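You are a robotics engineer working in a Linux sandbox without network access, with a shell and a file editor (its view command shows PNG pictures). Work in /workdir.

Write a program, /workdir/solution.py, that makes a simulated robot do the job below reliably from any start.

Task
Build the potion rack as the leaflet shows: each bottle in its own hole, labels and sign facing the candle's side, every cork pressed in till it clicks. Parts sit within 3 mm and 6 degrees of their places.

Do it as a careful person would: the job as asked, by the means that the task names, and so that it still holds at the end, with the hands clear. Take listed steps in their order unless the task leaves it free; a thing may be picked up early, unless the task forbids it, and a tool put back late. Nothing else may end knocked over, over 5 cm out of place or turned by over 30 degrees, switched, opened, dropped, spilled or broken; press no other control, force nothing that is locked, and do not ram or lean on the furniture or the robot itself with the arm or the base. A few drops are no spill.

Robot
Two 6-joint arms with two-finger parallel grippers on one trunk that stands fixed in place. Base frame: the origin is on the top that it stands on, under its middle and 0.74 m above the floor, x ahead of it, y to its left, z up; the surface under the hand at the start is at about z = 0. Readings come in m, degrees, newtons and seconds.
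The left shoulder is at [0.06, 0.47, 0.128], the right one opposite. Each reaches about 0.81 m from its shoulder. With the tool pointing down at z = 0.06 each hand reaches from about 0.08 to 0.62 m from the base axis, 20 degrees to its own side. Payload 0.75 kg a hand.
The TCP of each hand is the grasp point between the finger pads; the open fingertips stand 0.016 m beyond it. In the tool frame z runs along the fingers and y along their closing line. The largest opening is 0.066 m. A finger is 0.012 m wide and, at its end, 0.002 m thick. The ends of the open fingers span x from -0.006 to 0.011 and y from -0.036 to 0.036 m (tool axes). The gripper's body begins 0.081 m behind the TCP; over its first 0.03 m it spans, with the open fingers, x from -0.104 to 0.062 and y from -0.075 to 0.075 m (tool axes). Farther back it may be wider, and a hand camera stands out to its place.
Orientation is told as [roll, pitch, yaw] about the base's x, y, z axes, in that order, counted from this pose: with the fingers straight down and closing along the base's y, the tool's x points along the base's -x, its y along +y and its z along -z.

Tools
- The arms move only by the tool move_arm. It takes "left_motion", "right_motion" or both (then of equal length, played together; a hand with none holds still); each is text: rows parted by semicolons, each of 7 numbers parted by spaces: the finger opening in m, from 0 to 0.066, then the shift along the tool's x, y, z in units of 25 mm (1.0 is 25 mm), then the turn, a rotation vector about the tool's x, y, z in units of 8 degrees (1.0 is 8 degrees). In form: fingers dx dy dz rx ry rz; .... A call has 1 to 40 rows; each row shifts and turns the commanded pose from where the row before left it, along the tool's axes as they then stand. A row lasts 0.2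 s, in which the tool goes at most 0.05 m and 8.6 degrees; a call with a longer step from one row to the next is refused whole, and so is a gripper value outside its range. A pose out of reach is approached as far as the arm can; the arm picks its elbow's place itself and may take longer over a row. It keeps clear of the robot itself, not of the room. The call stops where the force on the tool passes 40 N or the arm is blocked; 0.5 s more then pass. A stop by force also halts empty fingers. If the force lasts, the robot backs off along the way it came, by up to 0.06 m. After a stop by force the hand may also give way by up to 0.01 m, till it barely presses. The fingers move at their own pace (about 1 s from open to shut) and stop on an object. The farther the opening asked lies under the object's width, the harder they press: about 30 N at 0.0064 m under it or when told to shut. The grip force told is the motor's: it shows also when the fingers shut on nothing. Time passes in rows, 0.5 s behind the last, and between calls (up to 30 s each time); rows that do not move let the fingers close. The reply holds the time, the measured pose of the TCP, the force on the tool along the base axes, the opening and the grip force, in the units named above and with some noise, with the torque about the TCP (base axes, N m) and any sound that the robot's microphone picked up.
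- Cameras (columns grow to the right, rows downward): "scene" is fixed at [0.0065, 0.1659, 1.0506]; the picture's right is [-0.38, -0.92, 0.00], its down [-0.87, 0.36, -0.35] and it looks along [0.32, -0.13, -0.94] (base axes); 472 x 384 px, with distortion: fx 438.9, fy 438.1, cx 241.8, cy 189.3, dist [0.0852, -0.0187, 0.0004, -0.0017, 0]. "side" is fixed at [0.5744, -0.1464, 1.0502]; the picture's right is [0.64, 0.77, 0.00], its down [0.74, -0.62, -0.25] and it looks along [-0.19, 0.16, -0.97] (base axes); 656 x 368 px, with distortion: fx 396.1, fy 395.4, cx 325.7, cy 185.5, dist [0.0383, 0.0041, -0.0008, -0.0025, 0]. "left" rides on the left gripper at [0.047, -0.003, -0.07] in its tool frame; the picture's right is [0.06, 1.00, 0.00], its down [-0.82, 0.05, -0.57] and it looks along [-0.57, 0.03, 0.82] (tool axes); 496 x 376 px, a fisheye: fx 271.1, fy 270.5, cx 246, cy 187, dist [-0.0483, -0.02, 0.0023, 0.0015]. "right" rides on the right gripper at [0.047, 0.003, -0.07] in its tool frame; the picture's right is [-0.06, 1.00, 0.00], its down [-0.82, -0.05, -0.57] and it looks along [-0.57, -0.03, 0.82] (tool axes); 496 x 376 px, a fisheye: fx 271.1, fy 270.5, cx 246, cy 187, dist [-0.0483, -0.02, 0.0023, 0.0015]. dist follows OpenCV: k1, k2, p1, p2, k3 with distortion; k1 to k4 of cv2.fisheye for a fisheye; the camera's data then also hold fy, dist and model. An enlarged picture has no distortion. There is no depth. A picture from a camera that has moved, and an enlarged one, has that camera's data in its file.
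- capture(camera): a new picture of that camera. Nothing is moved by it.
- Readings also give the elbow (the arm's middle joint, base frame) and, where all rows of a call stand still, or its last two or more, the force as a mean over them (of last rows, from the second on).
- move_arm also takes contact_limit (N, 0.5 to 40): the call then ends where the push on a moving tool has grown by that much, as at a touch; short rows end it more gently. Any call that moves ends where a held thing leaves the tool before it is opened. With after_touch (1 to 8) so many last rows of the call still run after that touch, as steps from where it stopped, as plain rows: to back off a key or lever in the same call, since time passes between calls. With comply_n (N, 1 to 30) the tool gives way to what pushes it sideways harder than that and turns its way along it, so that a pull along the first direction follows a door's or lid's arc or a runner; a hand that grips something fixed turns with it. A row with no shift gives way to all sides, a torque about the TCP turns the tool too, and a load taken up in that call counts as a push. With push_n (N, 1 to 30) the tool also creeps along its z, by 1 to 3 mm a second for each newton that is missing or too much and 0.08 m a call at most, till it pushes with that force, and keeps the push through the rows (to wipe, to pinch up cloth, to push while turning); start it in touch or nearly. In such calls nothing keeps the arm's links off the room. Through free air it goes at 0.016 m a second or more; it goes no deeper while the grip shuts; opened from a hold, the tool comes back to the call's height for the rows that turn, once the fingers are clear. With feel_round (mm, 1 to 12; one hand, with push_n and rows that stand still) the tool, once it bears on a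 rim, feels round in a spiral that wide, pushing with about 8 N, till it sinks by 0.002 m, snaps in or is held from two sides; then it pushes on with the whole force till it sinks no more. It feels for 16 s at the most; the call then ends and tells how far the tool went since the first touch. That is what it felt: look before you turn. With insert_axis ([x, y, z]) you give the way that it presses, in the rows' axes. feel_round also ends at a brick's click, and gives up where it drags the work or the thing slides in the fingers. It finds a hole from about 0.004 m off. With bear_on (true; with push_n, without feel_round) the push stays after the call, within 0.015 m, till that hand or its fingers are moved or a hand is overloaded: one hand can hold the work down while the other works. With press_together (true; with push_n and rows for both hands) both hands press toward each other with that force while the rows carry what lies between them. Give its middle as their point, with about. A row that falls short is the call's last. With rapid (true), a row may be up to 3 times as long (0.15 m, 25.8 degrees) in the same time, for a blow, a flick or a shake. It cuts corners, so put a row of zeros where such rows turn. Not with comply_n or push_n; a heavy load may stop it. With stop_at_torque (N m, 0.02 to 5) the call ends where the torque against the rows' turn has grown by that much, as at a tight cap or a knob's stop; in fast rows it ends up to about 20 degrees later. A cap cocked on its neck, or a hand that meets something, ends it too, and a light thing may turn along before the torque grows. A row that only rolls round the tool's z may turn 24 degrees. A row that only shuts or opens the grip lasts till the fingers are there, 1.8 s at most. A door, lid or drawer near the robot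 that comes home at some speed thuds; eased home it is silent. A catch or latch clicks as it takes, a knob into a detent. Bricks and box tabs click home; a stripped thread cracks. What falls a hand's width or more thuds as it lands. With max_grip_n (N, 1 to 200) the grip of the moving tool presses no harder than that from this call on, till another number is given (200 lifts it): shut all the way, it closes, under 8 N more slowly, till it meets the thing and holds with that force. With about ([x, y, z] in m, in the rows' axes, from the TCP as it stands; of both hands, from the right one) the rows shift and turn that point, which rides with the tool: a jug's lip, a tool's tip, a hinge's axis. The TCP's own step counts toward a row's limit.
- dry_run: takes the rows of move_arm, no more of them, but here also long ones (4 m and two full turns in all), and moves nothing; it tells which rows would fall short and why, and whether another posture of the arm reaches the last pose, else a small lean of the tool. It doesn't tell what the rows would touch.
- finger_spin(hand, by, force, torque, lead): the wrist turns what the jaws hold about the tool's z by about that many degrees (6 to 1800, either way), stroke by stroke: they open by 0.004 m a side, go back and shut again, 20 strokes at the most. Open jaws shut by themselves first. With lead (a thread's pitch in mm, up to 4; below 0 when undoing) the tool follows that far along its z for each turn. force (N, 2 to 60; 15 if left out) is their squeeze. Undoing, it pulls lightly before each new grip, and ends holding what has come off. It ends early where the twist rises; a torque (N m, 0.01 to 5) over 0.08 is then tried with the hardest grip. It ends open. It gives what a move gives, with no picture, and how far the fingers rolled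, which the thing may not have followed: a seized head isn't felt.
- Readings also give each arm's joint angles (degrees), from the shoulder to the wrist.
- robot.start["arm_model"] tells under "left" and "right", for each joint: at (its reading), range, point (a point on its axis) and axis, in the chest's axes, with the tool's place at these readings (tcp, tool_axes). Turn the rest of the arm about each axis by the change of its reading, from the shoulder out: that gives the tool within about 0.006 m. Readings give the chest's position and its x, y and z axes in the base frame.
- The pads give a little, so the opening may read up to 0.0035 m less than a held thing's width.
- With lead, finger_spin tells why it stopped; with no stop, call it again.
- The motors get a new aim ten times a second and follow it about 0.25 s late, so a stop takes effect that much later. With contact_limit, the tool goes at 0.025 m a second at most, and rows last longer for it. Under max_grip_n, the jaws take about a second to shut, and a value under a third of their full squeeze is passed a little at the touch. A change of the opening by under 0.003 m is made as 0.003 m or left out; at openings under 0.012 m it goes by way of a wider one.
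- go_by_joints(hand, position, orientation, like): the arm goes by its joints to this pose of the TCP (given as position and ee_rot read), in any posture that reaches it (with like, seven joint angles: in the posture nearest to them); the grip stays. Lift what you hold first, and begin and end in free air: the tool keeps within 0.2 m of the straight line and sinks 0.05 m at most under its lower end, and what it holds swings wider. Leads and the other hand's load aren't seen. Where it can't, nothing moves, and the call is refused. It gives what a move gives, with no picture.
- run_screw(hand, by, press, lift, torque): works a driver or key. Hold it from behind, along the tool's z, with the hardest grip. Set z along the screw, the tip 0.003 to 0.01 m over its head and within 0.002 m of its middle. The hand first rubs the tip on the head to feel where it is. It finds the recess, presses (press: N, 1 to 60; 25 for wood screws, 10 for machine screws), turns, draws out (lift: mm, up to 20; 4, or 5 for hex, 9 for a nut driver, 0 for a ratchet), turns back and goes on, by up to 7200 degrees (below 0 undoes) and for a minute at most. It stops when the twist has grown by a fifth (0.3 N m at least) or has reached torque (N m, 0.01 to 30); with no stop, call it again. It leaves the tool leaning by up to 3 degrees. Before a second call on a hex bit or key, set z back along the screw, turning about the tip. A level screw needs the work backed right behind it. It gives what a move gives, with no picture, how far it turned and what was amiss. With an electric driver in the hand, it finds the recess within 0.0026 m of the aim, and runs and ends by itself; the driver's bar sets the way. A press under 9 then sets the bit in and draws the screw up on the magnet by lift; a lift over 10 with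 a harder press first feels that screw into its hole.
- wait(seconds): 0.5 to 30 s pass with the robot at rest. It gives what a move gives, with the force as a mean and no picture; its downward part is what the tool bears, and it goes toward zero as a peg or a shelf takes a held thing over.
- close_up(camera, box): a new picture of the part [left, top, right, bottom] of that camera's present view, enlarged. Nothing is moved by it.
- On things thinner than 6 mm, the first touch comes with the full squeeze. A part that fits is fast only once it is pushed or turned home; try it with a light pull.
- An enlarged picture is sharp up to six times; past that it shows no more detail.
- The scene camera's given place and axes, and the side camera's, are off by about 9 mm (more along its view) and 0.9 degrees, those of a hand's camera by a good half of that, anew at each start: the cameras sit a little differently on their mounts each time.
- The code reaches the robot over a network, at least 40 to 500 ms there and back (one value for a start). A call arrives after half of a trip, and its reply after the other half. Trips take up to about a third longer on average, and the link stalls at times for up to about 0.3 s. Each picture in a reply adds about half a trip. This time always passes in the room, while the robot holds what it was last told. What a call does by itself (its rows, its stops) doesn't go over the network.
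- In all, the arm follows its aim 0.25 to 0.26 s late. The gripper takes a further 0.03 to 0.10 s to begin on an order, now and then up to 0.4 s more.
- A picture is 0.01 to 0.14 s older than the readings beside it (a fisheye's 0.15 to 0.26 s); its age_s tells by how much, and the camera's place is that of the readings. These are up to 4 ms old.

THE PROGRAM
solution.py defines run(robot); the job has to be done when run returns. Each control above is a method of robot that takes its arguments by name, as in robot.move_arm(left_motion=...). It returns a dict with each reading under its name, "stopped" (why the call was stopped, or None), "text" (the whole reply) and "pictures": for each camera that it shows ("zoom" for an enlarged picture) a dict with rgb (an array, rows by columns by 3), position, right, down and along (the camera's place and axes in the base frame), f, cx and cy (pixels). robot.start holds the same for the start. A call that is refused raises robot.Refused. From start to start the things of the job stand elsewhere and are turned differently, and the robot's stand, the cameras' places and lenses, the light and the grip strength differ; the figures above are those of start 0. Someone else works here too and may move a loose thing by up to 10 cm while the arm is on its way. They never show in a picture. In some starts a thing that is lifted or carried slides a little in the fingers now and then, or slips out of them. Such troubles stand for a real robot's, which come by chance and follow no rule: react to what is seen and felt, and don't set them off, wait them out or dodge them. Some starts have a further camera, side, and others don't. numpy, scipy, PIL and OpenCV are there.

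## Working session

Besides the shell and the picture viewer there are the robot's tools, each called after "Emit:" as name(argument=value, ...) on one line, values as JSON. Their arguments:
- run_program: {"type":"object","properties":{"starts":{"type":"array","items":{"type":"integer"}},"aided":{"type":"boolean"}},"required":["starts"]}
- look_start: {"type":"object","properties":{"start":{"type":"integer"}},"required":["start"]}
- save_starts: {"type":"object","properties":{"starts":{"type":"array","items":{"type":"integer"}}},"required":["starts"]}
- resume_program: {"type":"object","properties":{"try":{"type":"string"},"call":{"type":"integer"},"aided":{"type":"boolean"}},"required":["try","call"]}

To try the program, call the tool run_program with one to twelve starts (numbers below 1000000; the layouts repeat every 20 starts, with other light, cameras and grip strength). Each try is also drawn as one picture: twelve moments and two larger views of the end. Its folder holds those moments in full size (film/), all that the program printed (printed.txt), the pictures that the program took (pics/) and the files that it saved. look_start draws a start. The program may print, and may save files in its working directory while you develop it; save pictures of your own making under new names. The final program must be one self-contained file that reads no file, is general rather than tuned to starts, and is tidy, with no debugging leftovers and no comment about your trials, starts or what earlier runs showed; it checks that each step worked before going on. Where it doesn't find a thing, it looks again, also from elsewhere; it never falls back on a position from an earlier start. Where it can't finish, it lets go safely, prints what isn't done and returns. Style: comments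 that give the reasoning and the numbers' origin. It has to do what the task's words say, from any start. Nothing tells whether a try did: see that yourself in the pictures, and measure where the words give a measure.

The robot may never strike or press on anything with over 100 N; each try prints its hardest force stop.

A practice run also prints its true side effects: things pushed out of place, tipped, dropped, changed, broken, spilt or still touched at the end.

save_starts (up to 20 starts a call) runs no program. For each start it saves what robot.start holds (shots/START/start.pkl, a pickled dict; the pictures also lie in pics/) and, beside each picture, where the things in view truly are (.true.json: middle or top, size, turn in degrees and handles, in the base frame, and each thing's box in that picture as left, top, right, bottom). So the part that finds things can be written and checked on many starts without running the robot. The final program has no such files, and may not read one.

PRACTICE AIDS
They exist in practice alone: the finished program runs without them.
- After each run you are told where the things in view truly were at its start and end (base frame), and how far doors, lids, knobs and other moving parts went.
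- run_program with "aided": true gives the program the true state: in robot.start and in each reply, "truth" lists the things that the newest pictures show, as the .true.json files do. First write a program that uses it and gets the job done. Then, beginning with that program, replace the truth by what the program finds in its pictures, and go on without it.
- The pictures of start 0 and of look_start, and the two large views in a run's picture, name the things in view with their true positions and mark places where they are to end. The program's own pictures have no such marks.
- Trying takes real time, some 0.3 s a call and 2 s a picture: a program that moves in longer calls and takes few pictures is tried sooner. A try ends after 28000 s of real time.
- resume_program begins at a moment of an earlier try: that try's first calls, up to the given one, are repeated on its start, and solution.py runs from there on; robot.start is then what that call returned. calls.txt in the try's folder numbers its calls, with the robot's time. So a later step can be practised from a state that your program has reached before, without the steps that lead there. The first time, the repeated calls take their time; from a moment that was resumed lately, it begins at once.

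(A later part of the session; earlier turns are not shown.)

```bash
cd /workdir && cat src/40_vision.py src/55_calibrate.py
```

```text
# ------------------------------------------------------------------ fitting shapes to pictures

OPPONENT = np.array([[1 / 3, 1 / 3, 1 / 3], [1, -1, 0], [0.5, 0.5, -1]], np.float32)


def ramp(x, zero, one):
    return np.clip((x - zero) / (one - zero), 0, 1)


def tone_map(rgb, name):
    """Colours are told by u = log(red / green) and v = log(blue / green), which shading leaves alone. With the
    board balanced to BOARD_RGB, wood of any shade lies near u + 0.3 v = 0.2, v < -0.25."""
    log = np.log(rgb + 4)
    u, v, light = log[..., 0] - log[..., 1], log[..., 2] - log[..., 1], rgb.mean(-1)
    return {
        "red": lambda: ramp(u + 0.5 * v, 0.36, 0.52) * ramp(v, 0.1, -0.05) * ramp(u, 0.55, 0.7),
        "green": lambda: ramp(u + 0.3 * v, 0.0, -0.14) * ramp(v, -0.2, -0.35),
        "blue": lambda: ramp(v - u, -0.2, 0.0) * ramp(u, 0.2, 0.1) * ramp(light, 25, 35),
        "purple": lambda: ramp(v + 0.5 * u, 0.16, 0.32) * ramp(v, -0.15, -0.03) * ramp(u, 0.25, 0.35),
        "orange": lambda: ramp(u + 0.3 * v, 0.29, 0.38) * ramp(v, -0.4, -0.55) * ramp(u + 0.5 * v, 0.6, 0.45),
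        "flame": lambda: ramp(v, -0.8, -1.0) * ramp(u, 0.8, 0.65) * ramp(u, 0.25, 0.35) * ramp(light, 35, 50),
        "tan": lambda: ramp(np.abs(u + 0.3 * v - 0.17), 0.2, 0.13) * ramp(v, -0.28, -0.38),
        "slate": lambda: ramp(v, -0.3, -0.15) * ramp(light, 18, 32) * ramp(np.abs(u - 0.28), 0.25, 0.15),
        "black": lambda: ramp(rgb[..., 0], 90, 55),
    }[name]().astype(np.float32)


class View:
    """An enlarged (so undistorted) picture, and the pose of its camera in the frame that the fits are made in."""

    def __init__(self, picture, T, white=(1, 1, 1), scale=1.0):
        self.picture, self.white, self.scale = picture, white, scale
        rgb = cv2.resize(picture["rgb"].astype(np.float32), None, fx=scale, fy=scale, interpolation=cv2.INTER_AREA)
        self.f, self.centre = picture["f"] * scale, np.array([picture["cx"], picture["cy"]]) * scale - 0.5
        self.rgb = rgb / np.float32(white)
        self.size = np.array(self.rgb.shape[1::-1])
        self.colour = cv2.GaussianBlur(self.rgb, (0, 0), 0.6) @ OPPONENT.T
        self.T, self.tones = T, {}

    def reduced(self, scale):
        return self if scale == 1 else View(self.picture, self.T, self.white, self.scale * scale)

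    def widened(self):
        """The same camera with a picture three times as wide, for geometry only."""
        wide = copy.copy(self)
        wide.size, wide.centre = 3 * self.size, self.centre + self.size
        return wide

    def project(self, points):
        local = apply(inv(self.T), points)
        return local[..., :2] / np.maximum(local[..., 2:], 1e-3) * self.f + self.centre

    def depth(self, point):
        return (point - self.T[:3, 3]) @ self.T[:3, 2]

    def ray(self, pixel):
        pixel = np.asarray(pixel, float)
        return np.concatenate([(pixel - self.centre) / self.f, np.ones(pixel.shape[:-1] + (1,))], -1) @ self.T[:3, :3].T

    def at_height(self, pixel, z):
        ray = self.ray(pixel)
        return self.T[:3, 3] + ray * (z - self.T[2, 3]) / ray[..., 2:]

    def inside(self, pixels, border=0):
        return np.all((pixels >= border) & (pixels <= self.size - 1 - border), axis=-1)

    def tone(self, name):
        """How well each pixel has that colour, from 0 to 1."""
        if name not in self.tones:
            self.tones[name] = tone_map(cv2.GaussianBlur(self.rgb, (0, 0), 1.0), name)
        return self.tones[name]


def sample(image, pixels):
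    pixels = np.asarray(pixels, np.float32)
    flat = pixels.reshape(len(pixels), -1, 2)
    values = cv2.remap(image, flat[..., 0], flat[..., 1], cv2.INTER_LINEAR, borderMode=cv2.BORDER_REPLICATE)
    return values.reshape(pixels.shape[:-1] + image.shape[2:])


def unseen(view, points, others, margin=1.5 * MM):
    """Which points lie behind one of the others, a list of (shape, pose)."""
    hidden = np.zeros(len(points), bool)
    eye, rays = view.T[:3, 3], unit(points - view.T[:3, 3])
    for shape, T in others:
        to_middle = apply(T, shape.middle) - eye
        near = np.linalg.norm(np.cross(rays, to_middle), axis=1) < shape.radius + 2 * margin
        if near.any():
            hidden[near] |= shape.hides(apply(inv(T), eye), apply(inv(T), points[near]), margin)
    return hidden


class Outline:
    """Points along those edges of a shape that a view shows."""

    def __init__(self, view, shape, T, others=(), count=260):
        E = shape.edges
        eye = apply(inv(T), view.T[:3, 3])
        # A face that is seen almost edge on only mirrors what lies behind it.
        front1, front2 = (np.sum(unit(eye - E[:, :3]) * E[:, k:k + 3], 1) > 0.04 for k in (6, 9))
        a, b = view.project(apply(T, E[:, :3])), view.project(apply(T, E[:, 3:6]))
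        ahead = np.minimum(view.depth(apply(T, E[:, :3])), view.depth(apply(T, E[:, 3:6]))) > 0.01
        framed = np.all((np.maximum(a, b) > 0) & (np.minimum(a, b) < view.size), axis=1)
        shown = ahead & framed & ((front1 != front2) | (front1 & (E[:, 12] == 0)))
        length = np.where(shown, np.linalg.norm(b - a, axis=1), 0)
        ends = np.cumsum(length)
        pitch = np.clip(ends[-1] / count, 3.0, 9.0)
        along = np.arange(2.0, ends[-1], pitch)
        i = np.searchsorted(ends, along)
        t = 1 - (ends[i] - along) / length[i]
        local = E[i, :3] + t[:, None] * (E[i, 3:6] - E[i, :3])
        lifted = local + 0.3 * MM * unit(E[i, 6:9] + E[i, 9:12])
        pixels = view.project(apply(T, local))
        keep = view.inside(pixels, 3) & ~shape.hides(eye, lifted, -0.05 * MM)
        keep[keep] = ~unseen(view, apply(T, lifted[keep]), others)
        alike = [other for other in others if shape.tone and other[0].tone == shape.tone]    # no edge shows against these
        keep[keep] = ~unseen(view, apply(T, eye + 9 * (local[keep] - eye)), alike)
        i, self.local, self.pixels = i[keep], local[keep], pixels[keep]
        normal = unit(b - a)[i][:, ::-1] * (1, -1)
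        outward = view.project(apply(T, lifted[keep])) - self.pixels
        self.normal = normal * np.where(np.sum(normal * outward, 1) < 0, -1, 1)[:, None]
        self.rim = (front1 != front2)[i]                       # on the silhouette, as against a crease
        self.brink = np.sum(E[i, 6:9] * E[i, 9:12], 1) < -0.99  # of a face, with its own shaded wall perhaps beyond
        self.length = pitch * np.sum(view.depth(apply(T, self.local[self.rim]))) / view.f
        self.tones = E[i, 13].astype(int)
        self.view, self.shape, self.index, self.t = view, shape, i, t[keep]

    def __len__(self):
        return len(self.local)

    def slopes(self, T):
        """How far each point moves along its normal, in pixels, for a nudge of the pose."""
        points = apply(T, self.local)
        local = apply(inv(self.view.T), points)
        z = local[:, 2:]
        across = np.c_[self.normal, -np.sum(self.normal * local[:, :2], 1, keepdims=True) / z] * self.view.f / z
        across = across @ self.view.T[:3, :3].T
        return np.c_[np.cross(points - T[:3, 3], across), across]

    def evidence(self, reach):
        """For each point and each whole-pixel offset along its normal, how much it looks like that edge (0 to 1),
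        and the offset refined to a part of a pixel. Averaging along the edge mutes stripes and dots."""
        steps = np.arange(-reach - 2, reach + 3)
        line = self.pixels[:, None] + steps[:, None] * self.normal[:, None]
        tangent = self.normal[:, None, ::-1] * (1, -1)
        profile = sum(sample(self.view.colour, line + k * tangent) for k in (-2.5, -1.2, 0, 1.2, 2.5)) / 5
        step = np.linalg.norm(profile[:, 2:] - profile[:, :-2], axis=2)
        before, peak, after = step[:, :-2], step[:, 1:-1], step[:, 2:]
        contrast = peak / (profile[:, 2:-2, 0] + 25)
        score = contrast ** 2 / (contrast ** 2 + 0.06 ** 2) * (peak >= before) * (peak > after)
        darker = ramp(profile[:, 4:, 0] / (profile[:, :-4, 0] + 1), 0.8, 0.6)
        for tone in set(self.tones) - {0}:
            own = self.tones == tone
            inner, outer = (sample(self.view.tone(TONES[tone]), line[own, 2:-2] + k * self.normal[own, None])
                            for k in (-2.5, 2.5))
            ends = np.maximum(1 - 0.85 * outer, darker[own] * self.brink[own, None])
            if TONES[tone] == "black":          # shade looks black too, but less so
                ends = 0.4 + 0.6 * ramp((profile[own, 4:, 0] + 3) / (profile[own, :-4, 0] + 3), 1.05, 1.3)
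                ends *= 1 - 0.35 * outer
            score[own] *= np.where(self.rim[own, None], inner * ends, 0.5 * np.minimum(inner, outer))
        fine = 0.5 * (after - before) / np.maximum(2 * peak - before - after, 1e-6)
        return score * self.view.inside(line[:, 2:-2], 1), steps[2:-2] + fine.clip(-0.5, 0.5)

    def slide(self, reach):
        """The shift in the picture, within reach pixels, at which the edges are best met, and how well."""
        score = self.evidence(int(reach * 1.42) + 2)[0].astype(np.float32)
        score = cv2.GaussianBlur(cv2.dilate(score, np.ones((1, 3))), (7, 1), 1.2)
        grid = np.arange(-reach, reach + 1, 1 + reach // 30)
        shifts = np.stack(np.meshgrid(grid, grid), -1).reshape(-1, 2)
        columns = np.rint(self.normal @ shifts.T).astype(int) + score.shape[1] // 2
        total = np.take_along_axis(score, columns, 1).mean(0) * (1 - 0.1 * np.sum(shifts ** 2, 1) / reach ** 2)
        return shifts[total.argmax()], total.max()


class Fit:
    """A shape's pose from the edges in some views. info is what the pictures alone tell about it (an inverse
    covariance), support the share of the silhouette that was found where the pose puts it, and score the same
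    weighed by how clearly and how closely."""

    def __init__(self, shape, guess, cov, views, others=(), start=None, widest=5.0):
        self.T, self.info, self.pull = (guess if start is None else start), np.zeros((6, 6)), np.zeros(6)
        self.support, self.score, self.count, self.cov, self.shape = 0.0, 0.0, 0, cov, shape
        prior = np.linalg.inv(cov)
        for width in np.geomspace(widest, 1, 1 + round(2.5 * math.log(widest))):
            self.outlines = [o for o in (Outline(v, shape, self.T, others) for v in views) if len(o) >= 8]
            if not self.outlines:
                self.support = self.score = 0.0
                return
            J, offset, weight = (np.concatenate(x) for x in zip(*(self.match(o, width) for o in self.outlines)))
            off, d = gap(self.T, guess), np.zeros(6)
            for _ in range(4):
                # Neighbouring points err together, so each counts as if it were good to 1.5 pixels only.
                w = weight / (1 + ((offset - J @ d) / (0.6 * width)) ** 2) / 1.5 ** 2
                self.info = J.T @ (J * w[:, None])
                d = np.linalg.solve(self.info + prior, J.T @ (w * offset) - prior @ off)
            self.T, left = nudge(self.T, d), offset - J @ d
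            self.pull, self.cov = J.T @ (w * left), np.linalg.inv(self.info + prior)
            rim = np.concatenate([o.rim for o in self.outlines])
            self.found = (weight > 0.2) & (np.abs(left) < 1.5)
            self.count, self.support = int(self.found.sum()), self.found[rim].sum() / max(rim.sum(), 12)
            self.score = np.sum((np.sqrt(weight) * np.exp(-left ** 2 / 3))[rim]) / max(rim.sum(), 12)

    def length_found(self):
        return self.support * sum(outline.length for outline in self.outlines)

    def match(self, outline, width):
        score, offset = outline.evidence(int(2.5 * width) + 1)
        best = np.argmax(score * np.exp(-0.5 * (offset / (1.5 * width)) ** 2), 1)
        rows = np.arange(len(best))
        return outline.slopes(self.T), offset[rows, best], score[rows, best]


def locate(shape, guess, cov, views, others=(), starts=None, keep=3):
    """Fit a shape whose pose is known only roughly: first slide each starting pose over the first picture and
    along the line of sight, as far as cov allows, then refine the most promising ones."""
    view, slid = views[0], []
    for T in starts or [guess]:
        outline = Outline(view, shape, T, others, 160)
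        if len(outline) < 8:
            continue
        J, middle = outline.slopes(T), apply(T, outline.local.mean(0))
        reach = int(np.clip(2.5 * np.sqrt(np.percentile(np.sum(J[:, 3:] @ cov[3:, 3:] * J[:, 3:], 1), 80)), 6, 110))
        ray = unit(middle - view.T[:3, 3])
        deep = 2 * math.sqrt(ray @ cov[3:, 3:] @ ray)
        steps = min(3, int(deep * np.percentile(np.abs(J[:, 3:] @ ray), 80) / 4))      # of about 4 pixels
        for k in range(-steps, steps + 1):
            moved = shift(*ray * deep * k / (steps + 0.3)) @ T
            pixels, score = (Outline(view, shape, moved, others, 160) or outline).slide(reach)
            slid.append((score, shift(*view.T[:3, :2] @ pixels * view.depth(middle) / view.f) @ moved, T))
    slid.sort(key=lambda s: -s[0])
    best = None
    for start, T, widest in [(start, T, 4) for _, start, T in slid[:keep]] + [(guess, guess, 5), (guess, guess, 16)]:
        fit = Fit(shape, T, cov, views, others, start, widest)
        best = fit if best is None or fit.score > best.score else best
        if best.support > 0.95:
            break
    return best

# ------------------------------------------------------------------ finding the readings' errors

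def fingers_in(view):
    """The fingers as they hide things in this view."""
    return fingers_shape(view.opening), view.T @ inv(view.mount)


class Calibration:
    """Fits both arms' error models, and the kit's x, y and yaw, to sightings of the fingers and of the kit."""

    def __init__(self, arms, rough):
        self.arms, self.rough, self.sightings = arms, rough, []
        self.sizes = np.r_[ERROR_SIZES, ERROR_SIZES, 25, 25, 4]
        self.x, self.cov = np.zeros(len(self.sizes)), np.diag(self.sizes ** 2)

    def plinth(self, x):
        return nudge(self.rough, np.r_[0, 0, math.radians(x[-1]), x[-3:-1] * MM, 0])

    def own(self, arm):
        return np.arange(len(ERROR_SIZES)) + len(ERROR_SIZES) * self.arms.index(arm)

    def expected(self, arm, q, x):
        """The kit's pose in the camera's frame or, with no joint readings given, that of the fingers."""
        errors = x[self.own(arm)]
        return inv(arm.mount(errors)) @ (np.eye(4) if q is None else inv(arm.model(q, errors)) @ self.plinth(x))

    def slopes(self, arm, q, eye):
        """How the thing seems to move, in front of a camera at eye, when each unknown grows by one."""
        J, now = np.zeros((6, len(self.x))), eye @ self.expected(arm, q, self.x)
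        for i in [*self.own(arm), -3, -2, -1]:
            J[:, i] = gap(eye @ self.expected(arm, q, self.x + 0.01 * np.eye(len(self.x))[i]), now) / 0.01
        return J

    def sight(self, arm, view, shape, q, others=(), start=None, least=0.7):
        """Look for the kit or the fingers in a view, and keep the sighting if it is a clear one."""
        T, J = view.T @ self.expected(arm, q, self.x), self.slopes(arm, q, view.T)
        noise = about(spread(0.06, 0.2), view.T, T)
        fit = locate(shape, T, 3 * (J @ self.cov @ J.T + noise), [view], others, None if start is None else [start])
        snap(fit, 'cal')
        print('   cal', arm.side, q is None, round(fit.support, 2), fit.count, fmt(gap(fit.T, T)))
        if fit.support < least or fit.count < 40:
            return False
        soften = np.linalg.inv(np.eye(6) + fit.info @ noise)
        self.sightings.append((arm, q, view.T, fit.T, soften @ fit.info, soften @ fit.pull))
        self.solve()
        return True

    def solve(self):
        for _ in range(2):
            A = np.diag(self.sizes ** -2.0)
            b = -A @ self.x
            for arm, q, eye, seen, info, pull in self.sightings:
                off = gap(eye @ self.expected(arm, q, self.x), seen)
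                J, weight = self.slopes(arm, q, eye), 1 / math.sqrt(1 + off @ info @ off / 30)
                A += weight * J.T @ info @ J
                b += weight * J.T @ (pull - info @ off)
            self.cov = np.linalg.inv(A)
            self.x = self.x + self.cov @ b
        for arm in self.arms:
            arm.errors = self.x[self.own(arm)]
```

```bash
cd /workdir && cat src/50_arm.py src/60_room.py
```

```text
# ------------------------------------------------------------------ the arms

CHEST = np.array([0, 0, 0.128])
UPPER_ARM, FOREARM, HAND = 0.3059, 0.3, 0.1997      # link lengths out of robot.start["arm_model"]
LINK = np.array([[0, 0, 1.0], [0, 1, 0], [-1, 0, 0]])
# Joints as used here: bearing, upper arm's rise, elbow's bend, forearm's roll, wrist's bend, hand's roll. The
# limits are the left arm's. They keep some degrees inside the arm's own, off the trunk (which the arm meets at a
# bearing of -77), and off the straight elbow and wrist, where control is lost.
LOWEST = np.array([-74, 14, 24, -150, 14, -168])
HIGHEST = np.array([120, 150, 155, 150, 120, 168])
ELBOW_ROOM = 0.07       # an elbow 0.1 m outside its shoulder would touch the wall beside the table
# How far the readings may be off (degrees, mm): joint zeros, sag under the links' weight, the stand, the camera.
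ERROR_SIZES = np.r_[[2.0] * 6, [1.0] * 7, 0.5, 0.5, 1.5, 10, 10, 4, [0.6] * 3, 5, 5, 7]
# By how many degrees each joint trails its command when it falls and when it rises; refined as the arm moves.
TRAIL = np.array([[-0.12, 0.1, -0.5, -0.15, -0.2, -0.2], [0.12, 1.8, 0.05, 0.15, 0.2, 0.2]])
YIELD = np.array([0.2, 0.2, 0.2, 1.4, 1.4, 1.4])        # degrees by which each joint gives way to 1 N m


class Failure(Exception):
    """A step did not work; whoever catches this looks again and tries anew, or gives up."""


def must(stopped):
    if stopped:
        raise Failure(stopped)


def camera_pose(picture):
    return pose(np.array([picture["right"], picture["down"], picture["along"]]).T, picture["position"])


class Arm:
    """One arm. The robot is told poses as its motors read them; all other poses here are true ones, got from the
    readings by way of a model of their errors."""

    def __init__(self, robot, side):
        self.robot, self.side, self.sign = robot, side, 1 if side == "left" else -1
        self.shoulder = CHEST + robot.start["arm_model"][side]["point"][1]
        self.lens = robot.start["pictures"][side]
        self.errors, self.white = np.zeros(len(ERROR_SIZES)), np.ones(3)
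        self.note(robot.start)
        self.aim, self.grip, self.trail = self.read, self.opening, TRAIL.copy()
        self.given_mount = inv(self.read) @ camera_pose(self.lens)
        self.home = pose(DOWN, (0.28, 0.37 * self.sign, 0.24))
        self.held = self.grasp = self.hold = None       # the part in the fingers, how it was taken, its pose there
        self.witnessing = None          # while this camera watches the other hand: from this arm's frame to that one's

    def note(self, reply):
        self.reply = reply
        self.read = pose(rot("zyx", *reply[self.side + "_ee_rot"][::-1]) @ DOWN, reply[self.side + "_position"])
        self.q = self.backward(self.read)
        self.opening, self.force = reply[self.side + "_opening"], np.array(reply[self.side + "_contact_force"])

    def forward(self, q):
        elbow, wrist = self.joints_at(q)
        R = rot("zyxyx", q[0], q[2] - q[1], *q[3:]) @ LINK
        return pose(R, wrist + HAND * R[:, 2])

    def joints_at(self, q):
        elbow = self.shoulder + UPPER_ARM * rot("zy", q[0], -q[1])[:, 0]
        return elbow, elbow + FOREARM * rot("zy", q[0], q[2] - q[1])[:, 0]

    def backward(self, T):
        """The joint readings for a pose, or for a stack of poses."""
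        (x, y, z), tool = (T[..., :3, 3] - HAND * T[..., :3, 2] - self.shoulder).T, T[..., :3, :3].T
        cosine = (x * x + y * y + z * z - UPPER_ARM ** 2 - FOREARM ** 2) / (2 * UPPER_ARM * FOREARM)
        bearing, bend = np.arctan2(y, x), np.arccos(np.clip(cosine, -1, 1))
        rise = np.arctan2(z, np.hypot(x, y)) + np.arctan2(FOREARM * np.sin(bend), UPPER_ARM + FOREARM * np.cos(bend))
        c, s = np.cos(bearing), np.sin(bearing)
        out, side = c * tool[:, 0] + s * tool[:, 1], c * tool[:, 1] - s * tool[:, 0]
        c, s = np.cos(bend - rise), np.sin(bend - rise)
        along, up = c * out - s * tool[:, 2], s * out + c * tool[:, 2]      # the tool's axes in the forearm's
        return np.degrees([bearing, rise, bend, np.arctan2(side[2], -up[2]), np.arccos(np.clip(along[2], -1, 1)),
                           np.arctan2(along[1], -along[0])]).T

    def strain(self, T, leeway=0.0):
        """A cost that grows as joints near their limits, and is infinite past them by that share of their margins."""
        q = self.backward(T) * (self.sign, 1, 1, 1, 1, 1)
        outward = UPPER_ARM * np.cos(np.radians(q[..., 1:2])) * np.sin(np.radians(q[..., :1]))
        spare = np.concatenate([np.minimum(q - LOWEST, HIGHEST - q) / (6, 20, 20, 20, 20, 20),
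                                (ELBOW_ROOM - outward) / 0.03], -1)
        return np.where(spare.min(-1) > -leeway, np.sum(ramp(spare, 1, 0) ** 2, -1) + 2 * ramp(q[..., 2], 70, 24) ** 2, math.inf)

    def model(self, q, errors=None):
        """The tool's true pose at these joint readings. Each joint sags by the levers of the weights beyond it."""
        e = self.errors if errors is None else errors
        along, across = (self.forward(q)[:3, 2] @ rot("z", q[0]))[:2]
        upper, fore = np.cos(np.radians([q[1], q[1] - q[2]]))
        sag = [0, e[6] * upper + e[7] * fore + e[8] * along, e[9] * fore + e[10] * along, e[11] * across, e[12] * along, 0]
        R = turn(np.radians(e[13:16]))
        return pose(R, self.shoulder - R @ self.shoulder + e[16:19] * MM) @ self.forward(q + e[:6] + sag)

    def mount(self, errors=None):
        e = self.errors if errors is None else errors
        return nudge(self.given_mount, np.r_[np.radians(e[19:22]), e[22:] * MM])

    def to_read(self, T):
        """What the robot reads when its tool truly is at T."""
        R = T
        for _ in range(3):
            R = T @ inv(self.model(self.backward(R))) @ R
        return R

    @property
    def T(self):
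        return self.model(self.q)

    def play(self, aims, grip=None, **options):
        """Take the commanded pose through these, a row each. Tells why the robot stopped, if it did."""
        self.grip = float(np.clip(self.grip if grip is None else grip, 0, 0.066))
        rows = []
        for B in aims:
            for T in line(self.aim, B, 0.045, 8):
                step = inv(self.aim) @ T
                numbers = self.grip, *step[:3, 3] / 0.025, *np.degrees(rotvec(step[:3, :3])) / 8
                rows.append(" ".join(f"{x:.5f}" for x in numbers))
                self.aim = T
        for i in range(0, len(rows), 40):
            self.note(self.robot.move_arm(**{self.side + "_motion": "; ".join(rows[i:i + 40])}, **options))
            if self.reply["stopped"]:
                self.aim = self.read
                return self.reply["stopped"]
            if "out of reach" in self.reply["text"] or "measured one" in self.reply["text"]:
                self.sync()
                return "out of reach"
        return None

    def sync(self):
        """Make the commanded pose a known one: this is the only call that takes an absolute pose."""
        angles = Rotation.from_matrix(self.read[:3, :3] @ DOWN).as_euler("xyz", degrees=True)
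        self.aim = self.read
        self.note(self.robot.go_by_joints(hand=self.side, position=self.read[:3, 3].tolist(), orientation=angles.tolist()))

    def drive(self, path, free=True, **options):
        """Take the joints through these readings. Friction lets each trail its command, so the command leads by
        that much, in the direction in which the joint is going."""
        last, lead, aims = self.q, self.backward(self.aim) - self.q, []
        run = np.zeros(6)
        for i, q in enumerate(path):
            ahead = path[min(i + 2, len(path) - 1)] - last
            lead = np.where(np.abs(ahead) < 0.06, lead, np.where(ahead > 0, self.trail[1], self.trail[0]))
            run = np.where(run * (q - last) < 0, 0, run) + q - last
            aims.append(self.forward(q + lead))
            last = q
        stopped = self.play(aims + aims[-1:], **options)
        lag = self.backward(self.aim) - self.q
        if not stopped and free:
            self.trail += 0.3 * np.array([run < -1, run > 1]) * np.clip(lag - self.trail, -0.8, 0.8)
        return stopped

    def joints_for(self, T):
        return self.backward(self.to_read(T))

    def move(self, T, step=0.01, **options):
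        """Go straight to a true pose."""
        return self.drive([self.joints_for(P) for P in line(self.T, T, step, 5)], **options)

    def follow(self, legs):
        """Go along lists of true poses, with a still row after each so that the corners aren't cut."""
        return self.drive([self.joints_for(T) for leg in legs for T in leg + leg[-1:] * (len(leg) > 1)])

    def levers(self, point, q):
        """How far a point of the tool frame moves for a degree of each joint."""
        at = apply(self.model(q), point)
        return np.array([apply(self.model(q + d), point) - at for d in 0.1 * np.eye(6)]).T / 0.1

    def joint_steps(self, point, target):
        """By how much the three big joints must turn to bring a point of the tool frame to a target."""
        q = self.q.copy()
        for _ in range(2):
            J = self.levers(point, q)[:, :3]
            q[:3] += np.linalg.solve(J, target - apply(self.model(q), point))
        return (q - self.q)[:3], J

    def pressing(self):
        """How far the command lies beyond the tool, past what friction explains. Each mm is about a newton."""
        lag = self.backward(self.aim) - self.q
        return distance_between(self.forward(self.q + lag - lag.clip(*self.trail)), self.forward(self.q))

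    def steer(self, point, target, within, height):
        """Bring a point of the tool frame to a target, within tolerances sideways and in height. Only the big
        joints are used, since those of the wrist stick and then jump by 2 mm."""
        for self.count in range(16):
            error = target - apply(self.T, point)
            if math.hypot(*error[:2]) < within and abs(error[2]) < height:
                return True
            if self.pressing() > 0.008:
                break
            steps, J = self.joint_steps(point, target)
            if abs(steps[1]) * np.linalg.norm(J[:, 1]) < height:     # the shoulder has the most slack: spare it
                steps = np.insert(np.linalg.lstsq(J[:, ::2] * [[1], [1], [0.2]], error * (1, 1, 0.2))[0], 1, 0)
            steps = np.r_[steps * (np.abs(steps) * np.linalg.norm(J, axis=0) > 0.5 * within), 0, 0, 0]
            aim, way = self.backward(self.aim), np.sign(steps)
            slack = np.maximum(way * (self.q + np.where(way > 0, self.trail[1], self.trail[0]) - aim), 0)
            if self.play([self.forward(aim + 0.7 * steps + 0.5 * way * slack)]):
                break
        return False

    def push_joints(self, steps, rows=1, share=0.5):
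        """Turn joints by small steps, and by a share of the slack if they aren't yet pulling that way."""
        aim, way = self.backward(self.aim), np.sign(steps)
        aim += share * way * np.maximum(way * (self.q + np.where(way > 0, self.trail[1], self.trail[0]) - aim), 0)
        return self.play([self.forward(aim + np.multiply(steps, (i + 1) / rows)) for i in range(rows)])

    def bear_down(self, point, spot, newtons):
        """Press down harder by so many newtons with a point of the tool, and keep it over a spot. Each joint is asked
        for just its share of a vertical force, since a command straight down would also drag sideways."""
        steps = -YIELD * np.degrees(self.levers(point, self.q)[2]) * newtons
        steps[:3] += 0.6 * self.joint_steps(point, np.r_[spot[:2], apply(self.T, point)[2]])[0]
        return self.push_joints(steps * (np.abs(steps) > 0.015), 2)

    def line_up(self, point, target, within, above):
        for self.count in range(24):
            steps, J = self.joint_steps(point, target)
            lever = np.linalg.norm(J, axis=0)
            steps[1] += above / lever[1]
            off = np.abs(steps) * np.linalg.norm(np.cross(J.T, J[:, 1] / lever[1]), axis=1) > within
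            off[1] = steps[1] * lever[1] < -1.5 * MM or steps[1] * lever[1] > 0.7 * above
            if not off.any():
                return True
            must(self.push_joints(np.r_[0.7 * steps * off, 0, 0, 0]))
        return False

    def fingers(self, opening):
        self.play([self.aim] * 3, opening)

    def grips(self, width):
        """Whether something that wide is between the shut fingers; the pads give by 1 to 2 mm."""
        return abs(self.opening - width + 1.2 * MM) < min(3 * MM, 0.45 * width)

    def box_for(self, low, high):
        """The box in the fisheye picture whose corners, once undistorted, span from low to high (as tangents)."""
        lens = self.lens
        K, dist = np.array([[lens["f"], 0, lens["cx"]], [0, lens["fy"], lens["cy"]], [0, 0, 1.0]]), np.array(lens["dist"], float)
        asked, size = np.array([low, high]), np.array(lens["rgb"].shape[1::-1])
        for _ in range(6):
            box = cv2.fisheye.distortPoints(asked[None], K, dist)[0].clip([[0, 0], [30, 30]], [size - 30, size])
            got = cv2.fisheye.undistortPoints(np.array([list(itertools.product(*box.T))]), K, dist)[0]
            asked += 0.5 * np.clip([low - got.min(0), high - got.max(0)], -0.3, 0.3)
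        return np.r_[box[0], np.maximum(box[1], box[0] + 30)]

    def look(self, points=None, margin=0.0):
        """An enlarged picture of these points with a margin (m) round them, or of all that lies before the fingers."""
        self.note(self.robot.wait(seconds=0.5))         # the joints creep, so the readings must be fresh
        box = np.array([75, 0, 420, 200])
        if points is not None:
            local = apply(inv(self.T @ self.mount()), np.reshape(points, (-1, 3)))
            depth = np.maximum(local[:, 2:], 0.03)
            low, high = (((local[:, :2] + k * margin) / depth).clip((-1.3, -0.85), (1.3, 0.85)) for k in (-1, 1))
            box = self.box_for(low.min(0), high.max(0))
        picture = self.robot.close_up(camera=self.side, box=[int(x) for x in box])["pictures"]["zoom"]
        # The picture's axes are told more finely than the tool's, but its place has another bias than the tool's.
        self.q = self.backward(pose((camera_pose(picture) @ inv(self.given_mount))[:3, :3], self.read[:3, 3]))
        # The shapes are good to 0.2 mm, which is to stay within a pixel.
        scale = 1.0 if points is None else min(1.0, 5000 * np.median(depth) / picture["f"])
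        view = View(picture, self.T @ self.mount(), self.white, scale)
        view.side, view.q, view.opening, view.mount = self.side, self.q, self.opening, self.mount()
        return view

    def eye_on(self, point, R, distance, off=12):
        """The tool pose, turned as R, at which the camera has a point so many degrees off the tool's direction."""
        return pose(R, point - R @ (rot("y", -off)[:, 2] * distance + self.mount()[:3, 3]))

# ------------------------------------------------------------------ keeping clear of things

def skin(sections, step):
    """Points, about step mm apart, on the walls between four-cornered sections."""
    points = []
    for low, high in zip(sections, sections[1:]):
        for t in np.linspace(0, 1, 2 + int(np.abs(high - low).max() / step)):
            ring = low + t * (high - low)
            for a, b in zip(ring, np.roll(ring, -1, 0)):
                points += list(np.linspace(a, b, 1 + int(np.linalg.norm(b - a) / step), endpoint=False))
    return np.array(points) * MM


def box_skin(corners, step):
    low, high = corners[:4], corners[4:]
    return skin([0 * low + low.mean(0), low, high, 0 * high + high.mean(0)], step)


# The gripper's body in the tool frame: rail, camera with its stalk, the larger camera housing, motor and wrist.
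BODY = [block(30, 75, -102, -81), block(16, 10, -97, -72, 46), block(22, 30, -132, -86, -84),
        block(38, 30, -225, -102)]
BODY_POINTS = np.concatenate([box_skin(corners, 16) for corners in BODY])
BODY_ROOM = 7 * MM      # the body is farther from what the camera measures than the fingers are, and less well known
HAND_SHAPE = Shape().solid(np.concatenate(BODY + [block(8, 36, 15, 16)])).done()


@functools.lru_cache(maxsize=None)
def hand_points(opening):
    """Points on the hand, and how much more room than the fingertips each of them needs."""
    fingers = np.concatenate([skin(sections[k], step) for sections in finger_sections(opening)
                              for k, step in ((slice(0, 3), 9), (slice(2, 4), 4))])
    return np.r_[fingers, BODY_POINTS], np.r_[ramp(fingers[:, 2], 0, -0.06) * 3 * MM, [BODY_ROOM] * len(BODY_POINTS)]


def stands_shape():
    """The robot's post and the feet of its arms."""
    s = Shape().lathe(52, 0, 52, 20).lathe(45, 0, 45, 900)
    for y in (-470, 470):
        s.solid(np.r_[np.c_[circle(115, 60, y), [0] * 32], np.c_[circle(80, 60, y), [170] * 32]][::4])
    return s.done()


STANDS = stands_shape(), np.eye(4)


def furniture(plinth):
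    """What stands fixed round the plinth, as (shape, pose)."""
    leaflet = Shape().solid([(x, y, z) for y in (-212, 212) for x, z in ((183, -21), (318, 246), (380, -21))])
    holders = Shape()
    for y in (-290, 290):
        holders.solid(block(21, 11, -13, -3, 125, y))
    for y in (-64, 64):
        holders.solid(block(10, 17, -13, -3, 135, y))
    for x, y in itertools.product((-30, 30), (-121, 121)):
        holders.solid(block(17, 4, -13, -5, x, y))
    for y in (-46, 46):
        holders.solid(block(30, 4, -13, -5, -98, y))
    walls = Shape().solid(block(500, 50, -21, 900, 0, -655)).solid(block(50, 700, -21, 900, 450, 0))
    cloths = Shape().solid(block(70, 70, -21, 30, 0, 515)).solid(block(50, 60, -21, 20, 35, -510))
    fixed = leaflet.done(), holders.done(), walls.done(), cloths.done(), PLINTH
    return [(shape, plinth) for shape in fixed] + [STANDS, (BOARD, plinth @ BOARD_AT)]


class Obstacles:
    def __init__(self, things):
        self.things = [(shape, inv(T), *self.bounds(apply(T, shape.points))) for shape, T in things]

    @staticmethod
    def bounds(points, margin=0.03):
        return points.min(0) - margin, points.max(0) + margin

    def clearance(self, points, room=0.0):
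        """The least distance from the points to the table or a thing, told up to about 2 cm."""
        room = np.broadcast_to(room, len(points))
        least, (low, high) = min(0.02, (points[:, 2] - room).min()), self.bounds(points, 0)
        for shape, back, start, end in self.things:
            if np.all(high > start) and np.all(low < end):
                near = np.all((points > start) & (points < end), axis=1)
                if near.any():
                    least = min(least, (shape.distance(apply(back, points[near])) - room[near]).min())
        return least

    def hand(self, T, opening):
        points, room = hand_points(round(opening, 3))
        return self.clearance(apply(T, points), room)


def lifted(arm, T, height):
    """T brought up to a height, and moved sideways as far as the arm's limits demand."""
    steps = np.array(list(itertools.product(np.arange(-15, 16) * 0.01, repeat=2)))
    options = np.tile(raised(T, max(0, height - T[2, 3])), (len(steps), 1, 1))
    options[:, :2, 3] += steps
    return options[np.argmin(arm.strain(options) + 30 * np.linalg.norm(steps, axis=1))]


class Route:
    """Ways to a goal: straight up to a gate, across by the joints (which also unwinds the wrist) to another, and
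    straight down. On the move the arm strays by up to 15 mm, so the room asked for grows to that away from the ends."""

    def __init__(self, arm, goal, obstacles):
        self.arm, self.obstacles = arm, obstacles
        self.ends = [(T, min(self.clearance(T), 12 * MM) - 1 * MM) for T in (arm.T, goal)]
        self.floor = min(3 * MM, *(room for _, room in self.ends)) - 1 * MM

    def clearance(self, T):
        arm, least = self.arm, self.obstacles.hand(T, self.arm.opening)
        return min(least, self.obstacles.clearance(apply(T @ arm.hold, arm.held.kind.skin))) if arm.held else least

    def spare(self, poses):
        """The least share of the room asked for that there is, from the first pose that is within the arm's limits."""
        allowed, least = np.isfinite(self.arm.strain(np.array(poses), 0.25)), 1.0
        if not allowed[allowed.argmax():].all():
            return -math.inf
        for T in poses:
            asked = min(room + 0.25 * (distance_between(T, end) + degrees_between(T, end) * MM) for end, room in self.ends)
            least = min(least, (self.clearance(T) - self.floor) / (min(asked, 17 * MM) - self.floor))
        return least

    def gate(self, end, height):
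        """The freest way between an end and a height, as (spare, pose up there)."""
        best, top = (-math.inf, end), lifted(self.arm, end, height)
        for x, y in [(0, 0), *circle(0.025)[::4], *circle(0.06)[::4]]:
            gate = shift(x, y) @ top
            if best[0] < 1 and self.arm.strain(gate) < math.inf:
                best = max(best, (self.spare(line(end, gate, 0.012, 7)), gate), key=lambda option: option[0])
        return best

    def by_joints(self, A, B):
        a, b = self.arm.backward(A), self.arm.backward(B)
        count = 1 + int(max(np.abs(b - a)[:3].max() / 3, np.abs(b - a).max() / 6))
        return [self.arm.forward(a + (b - a) * (i + 1) / count) for i in range(count)]

    def options(self):
        (start, _), (goal, _), gates = *self.ends, {}
        direct = self.by_joints(start, goal)
        yield self.spare(direct), [direct]
        for detour, height in itertools.product((False, True), (0.12, 0.16, 0.2, 0.24, 0.28, 0.32)):
            gates[height] = gates.get(height) or (self.gate(start, height), self.gate(goal, height))
            (up, A), (down, B) = gates[height]
            stops = [A, lifted(self.arm, self.arm.home, height), B] if detour else [A, B]
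            across = [self.by_joints(*pair) for pair in zip(stops, stops[1:])]
            yield min(up, down, self.spare(sum(across, []))), [line(start, A, 0.02, 7), *across, line(B, goal, 0.015, 7)]

    def legs(self):
        best = -math.inf, None
        for option in self.options():
            best = max(best, option, key=lambda option: option[0])
            if best[0] >= 1:
                break
        if best[0] < 1: print('   route', round(best[0], 2), [round(room * 1000, 1) for _, room in self.ends])
        if best[0] < 0.2:
            raise Failure("no free way for the " + self.arm.side + " hand")
        return best[1]
```

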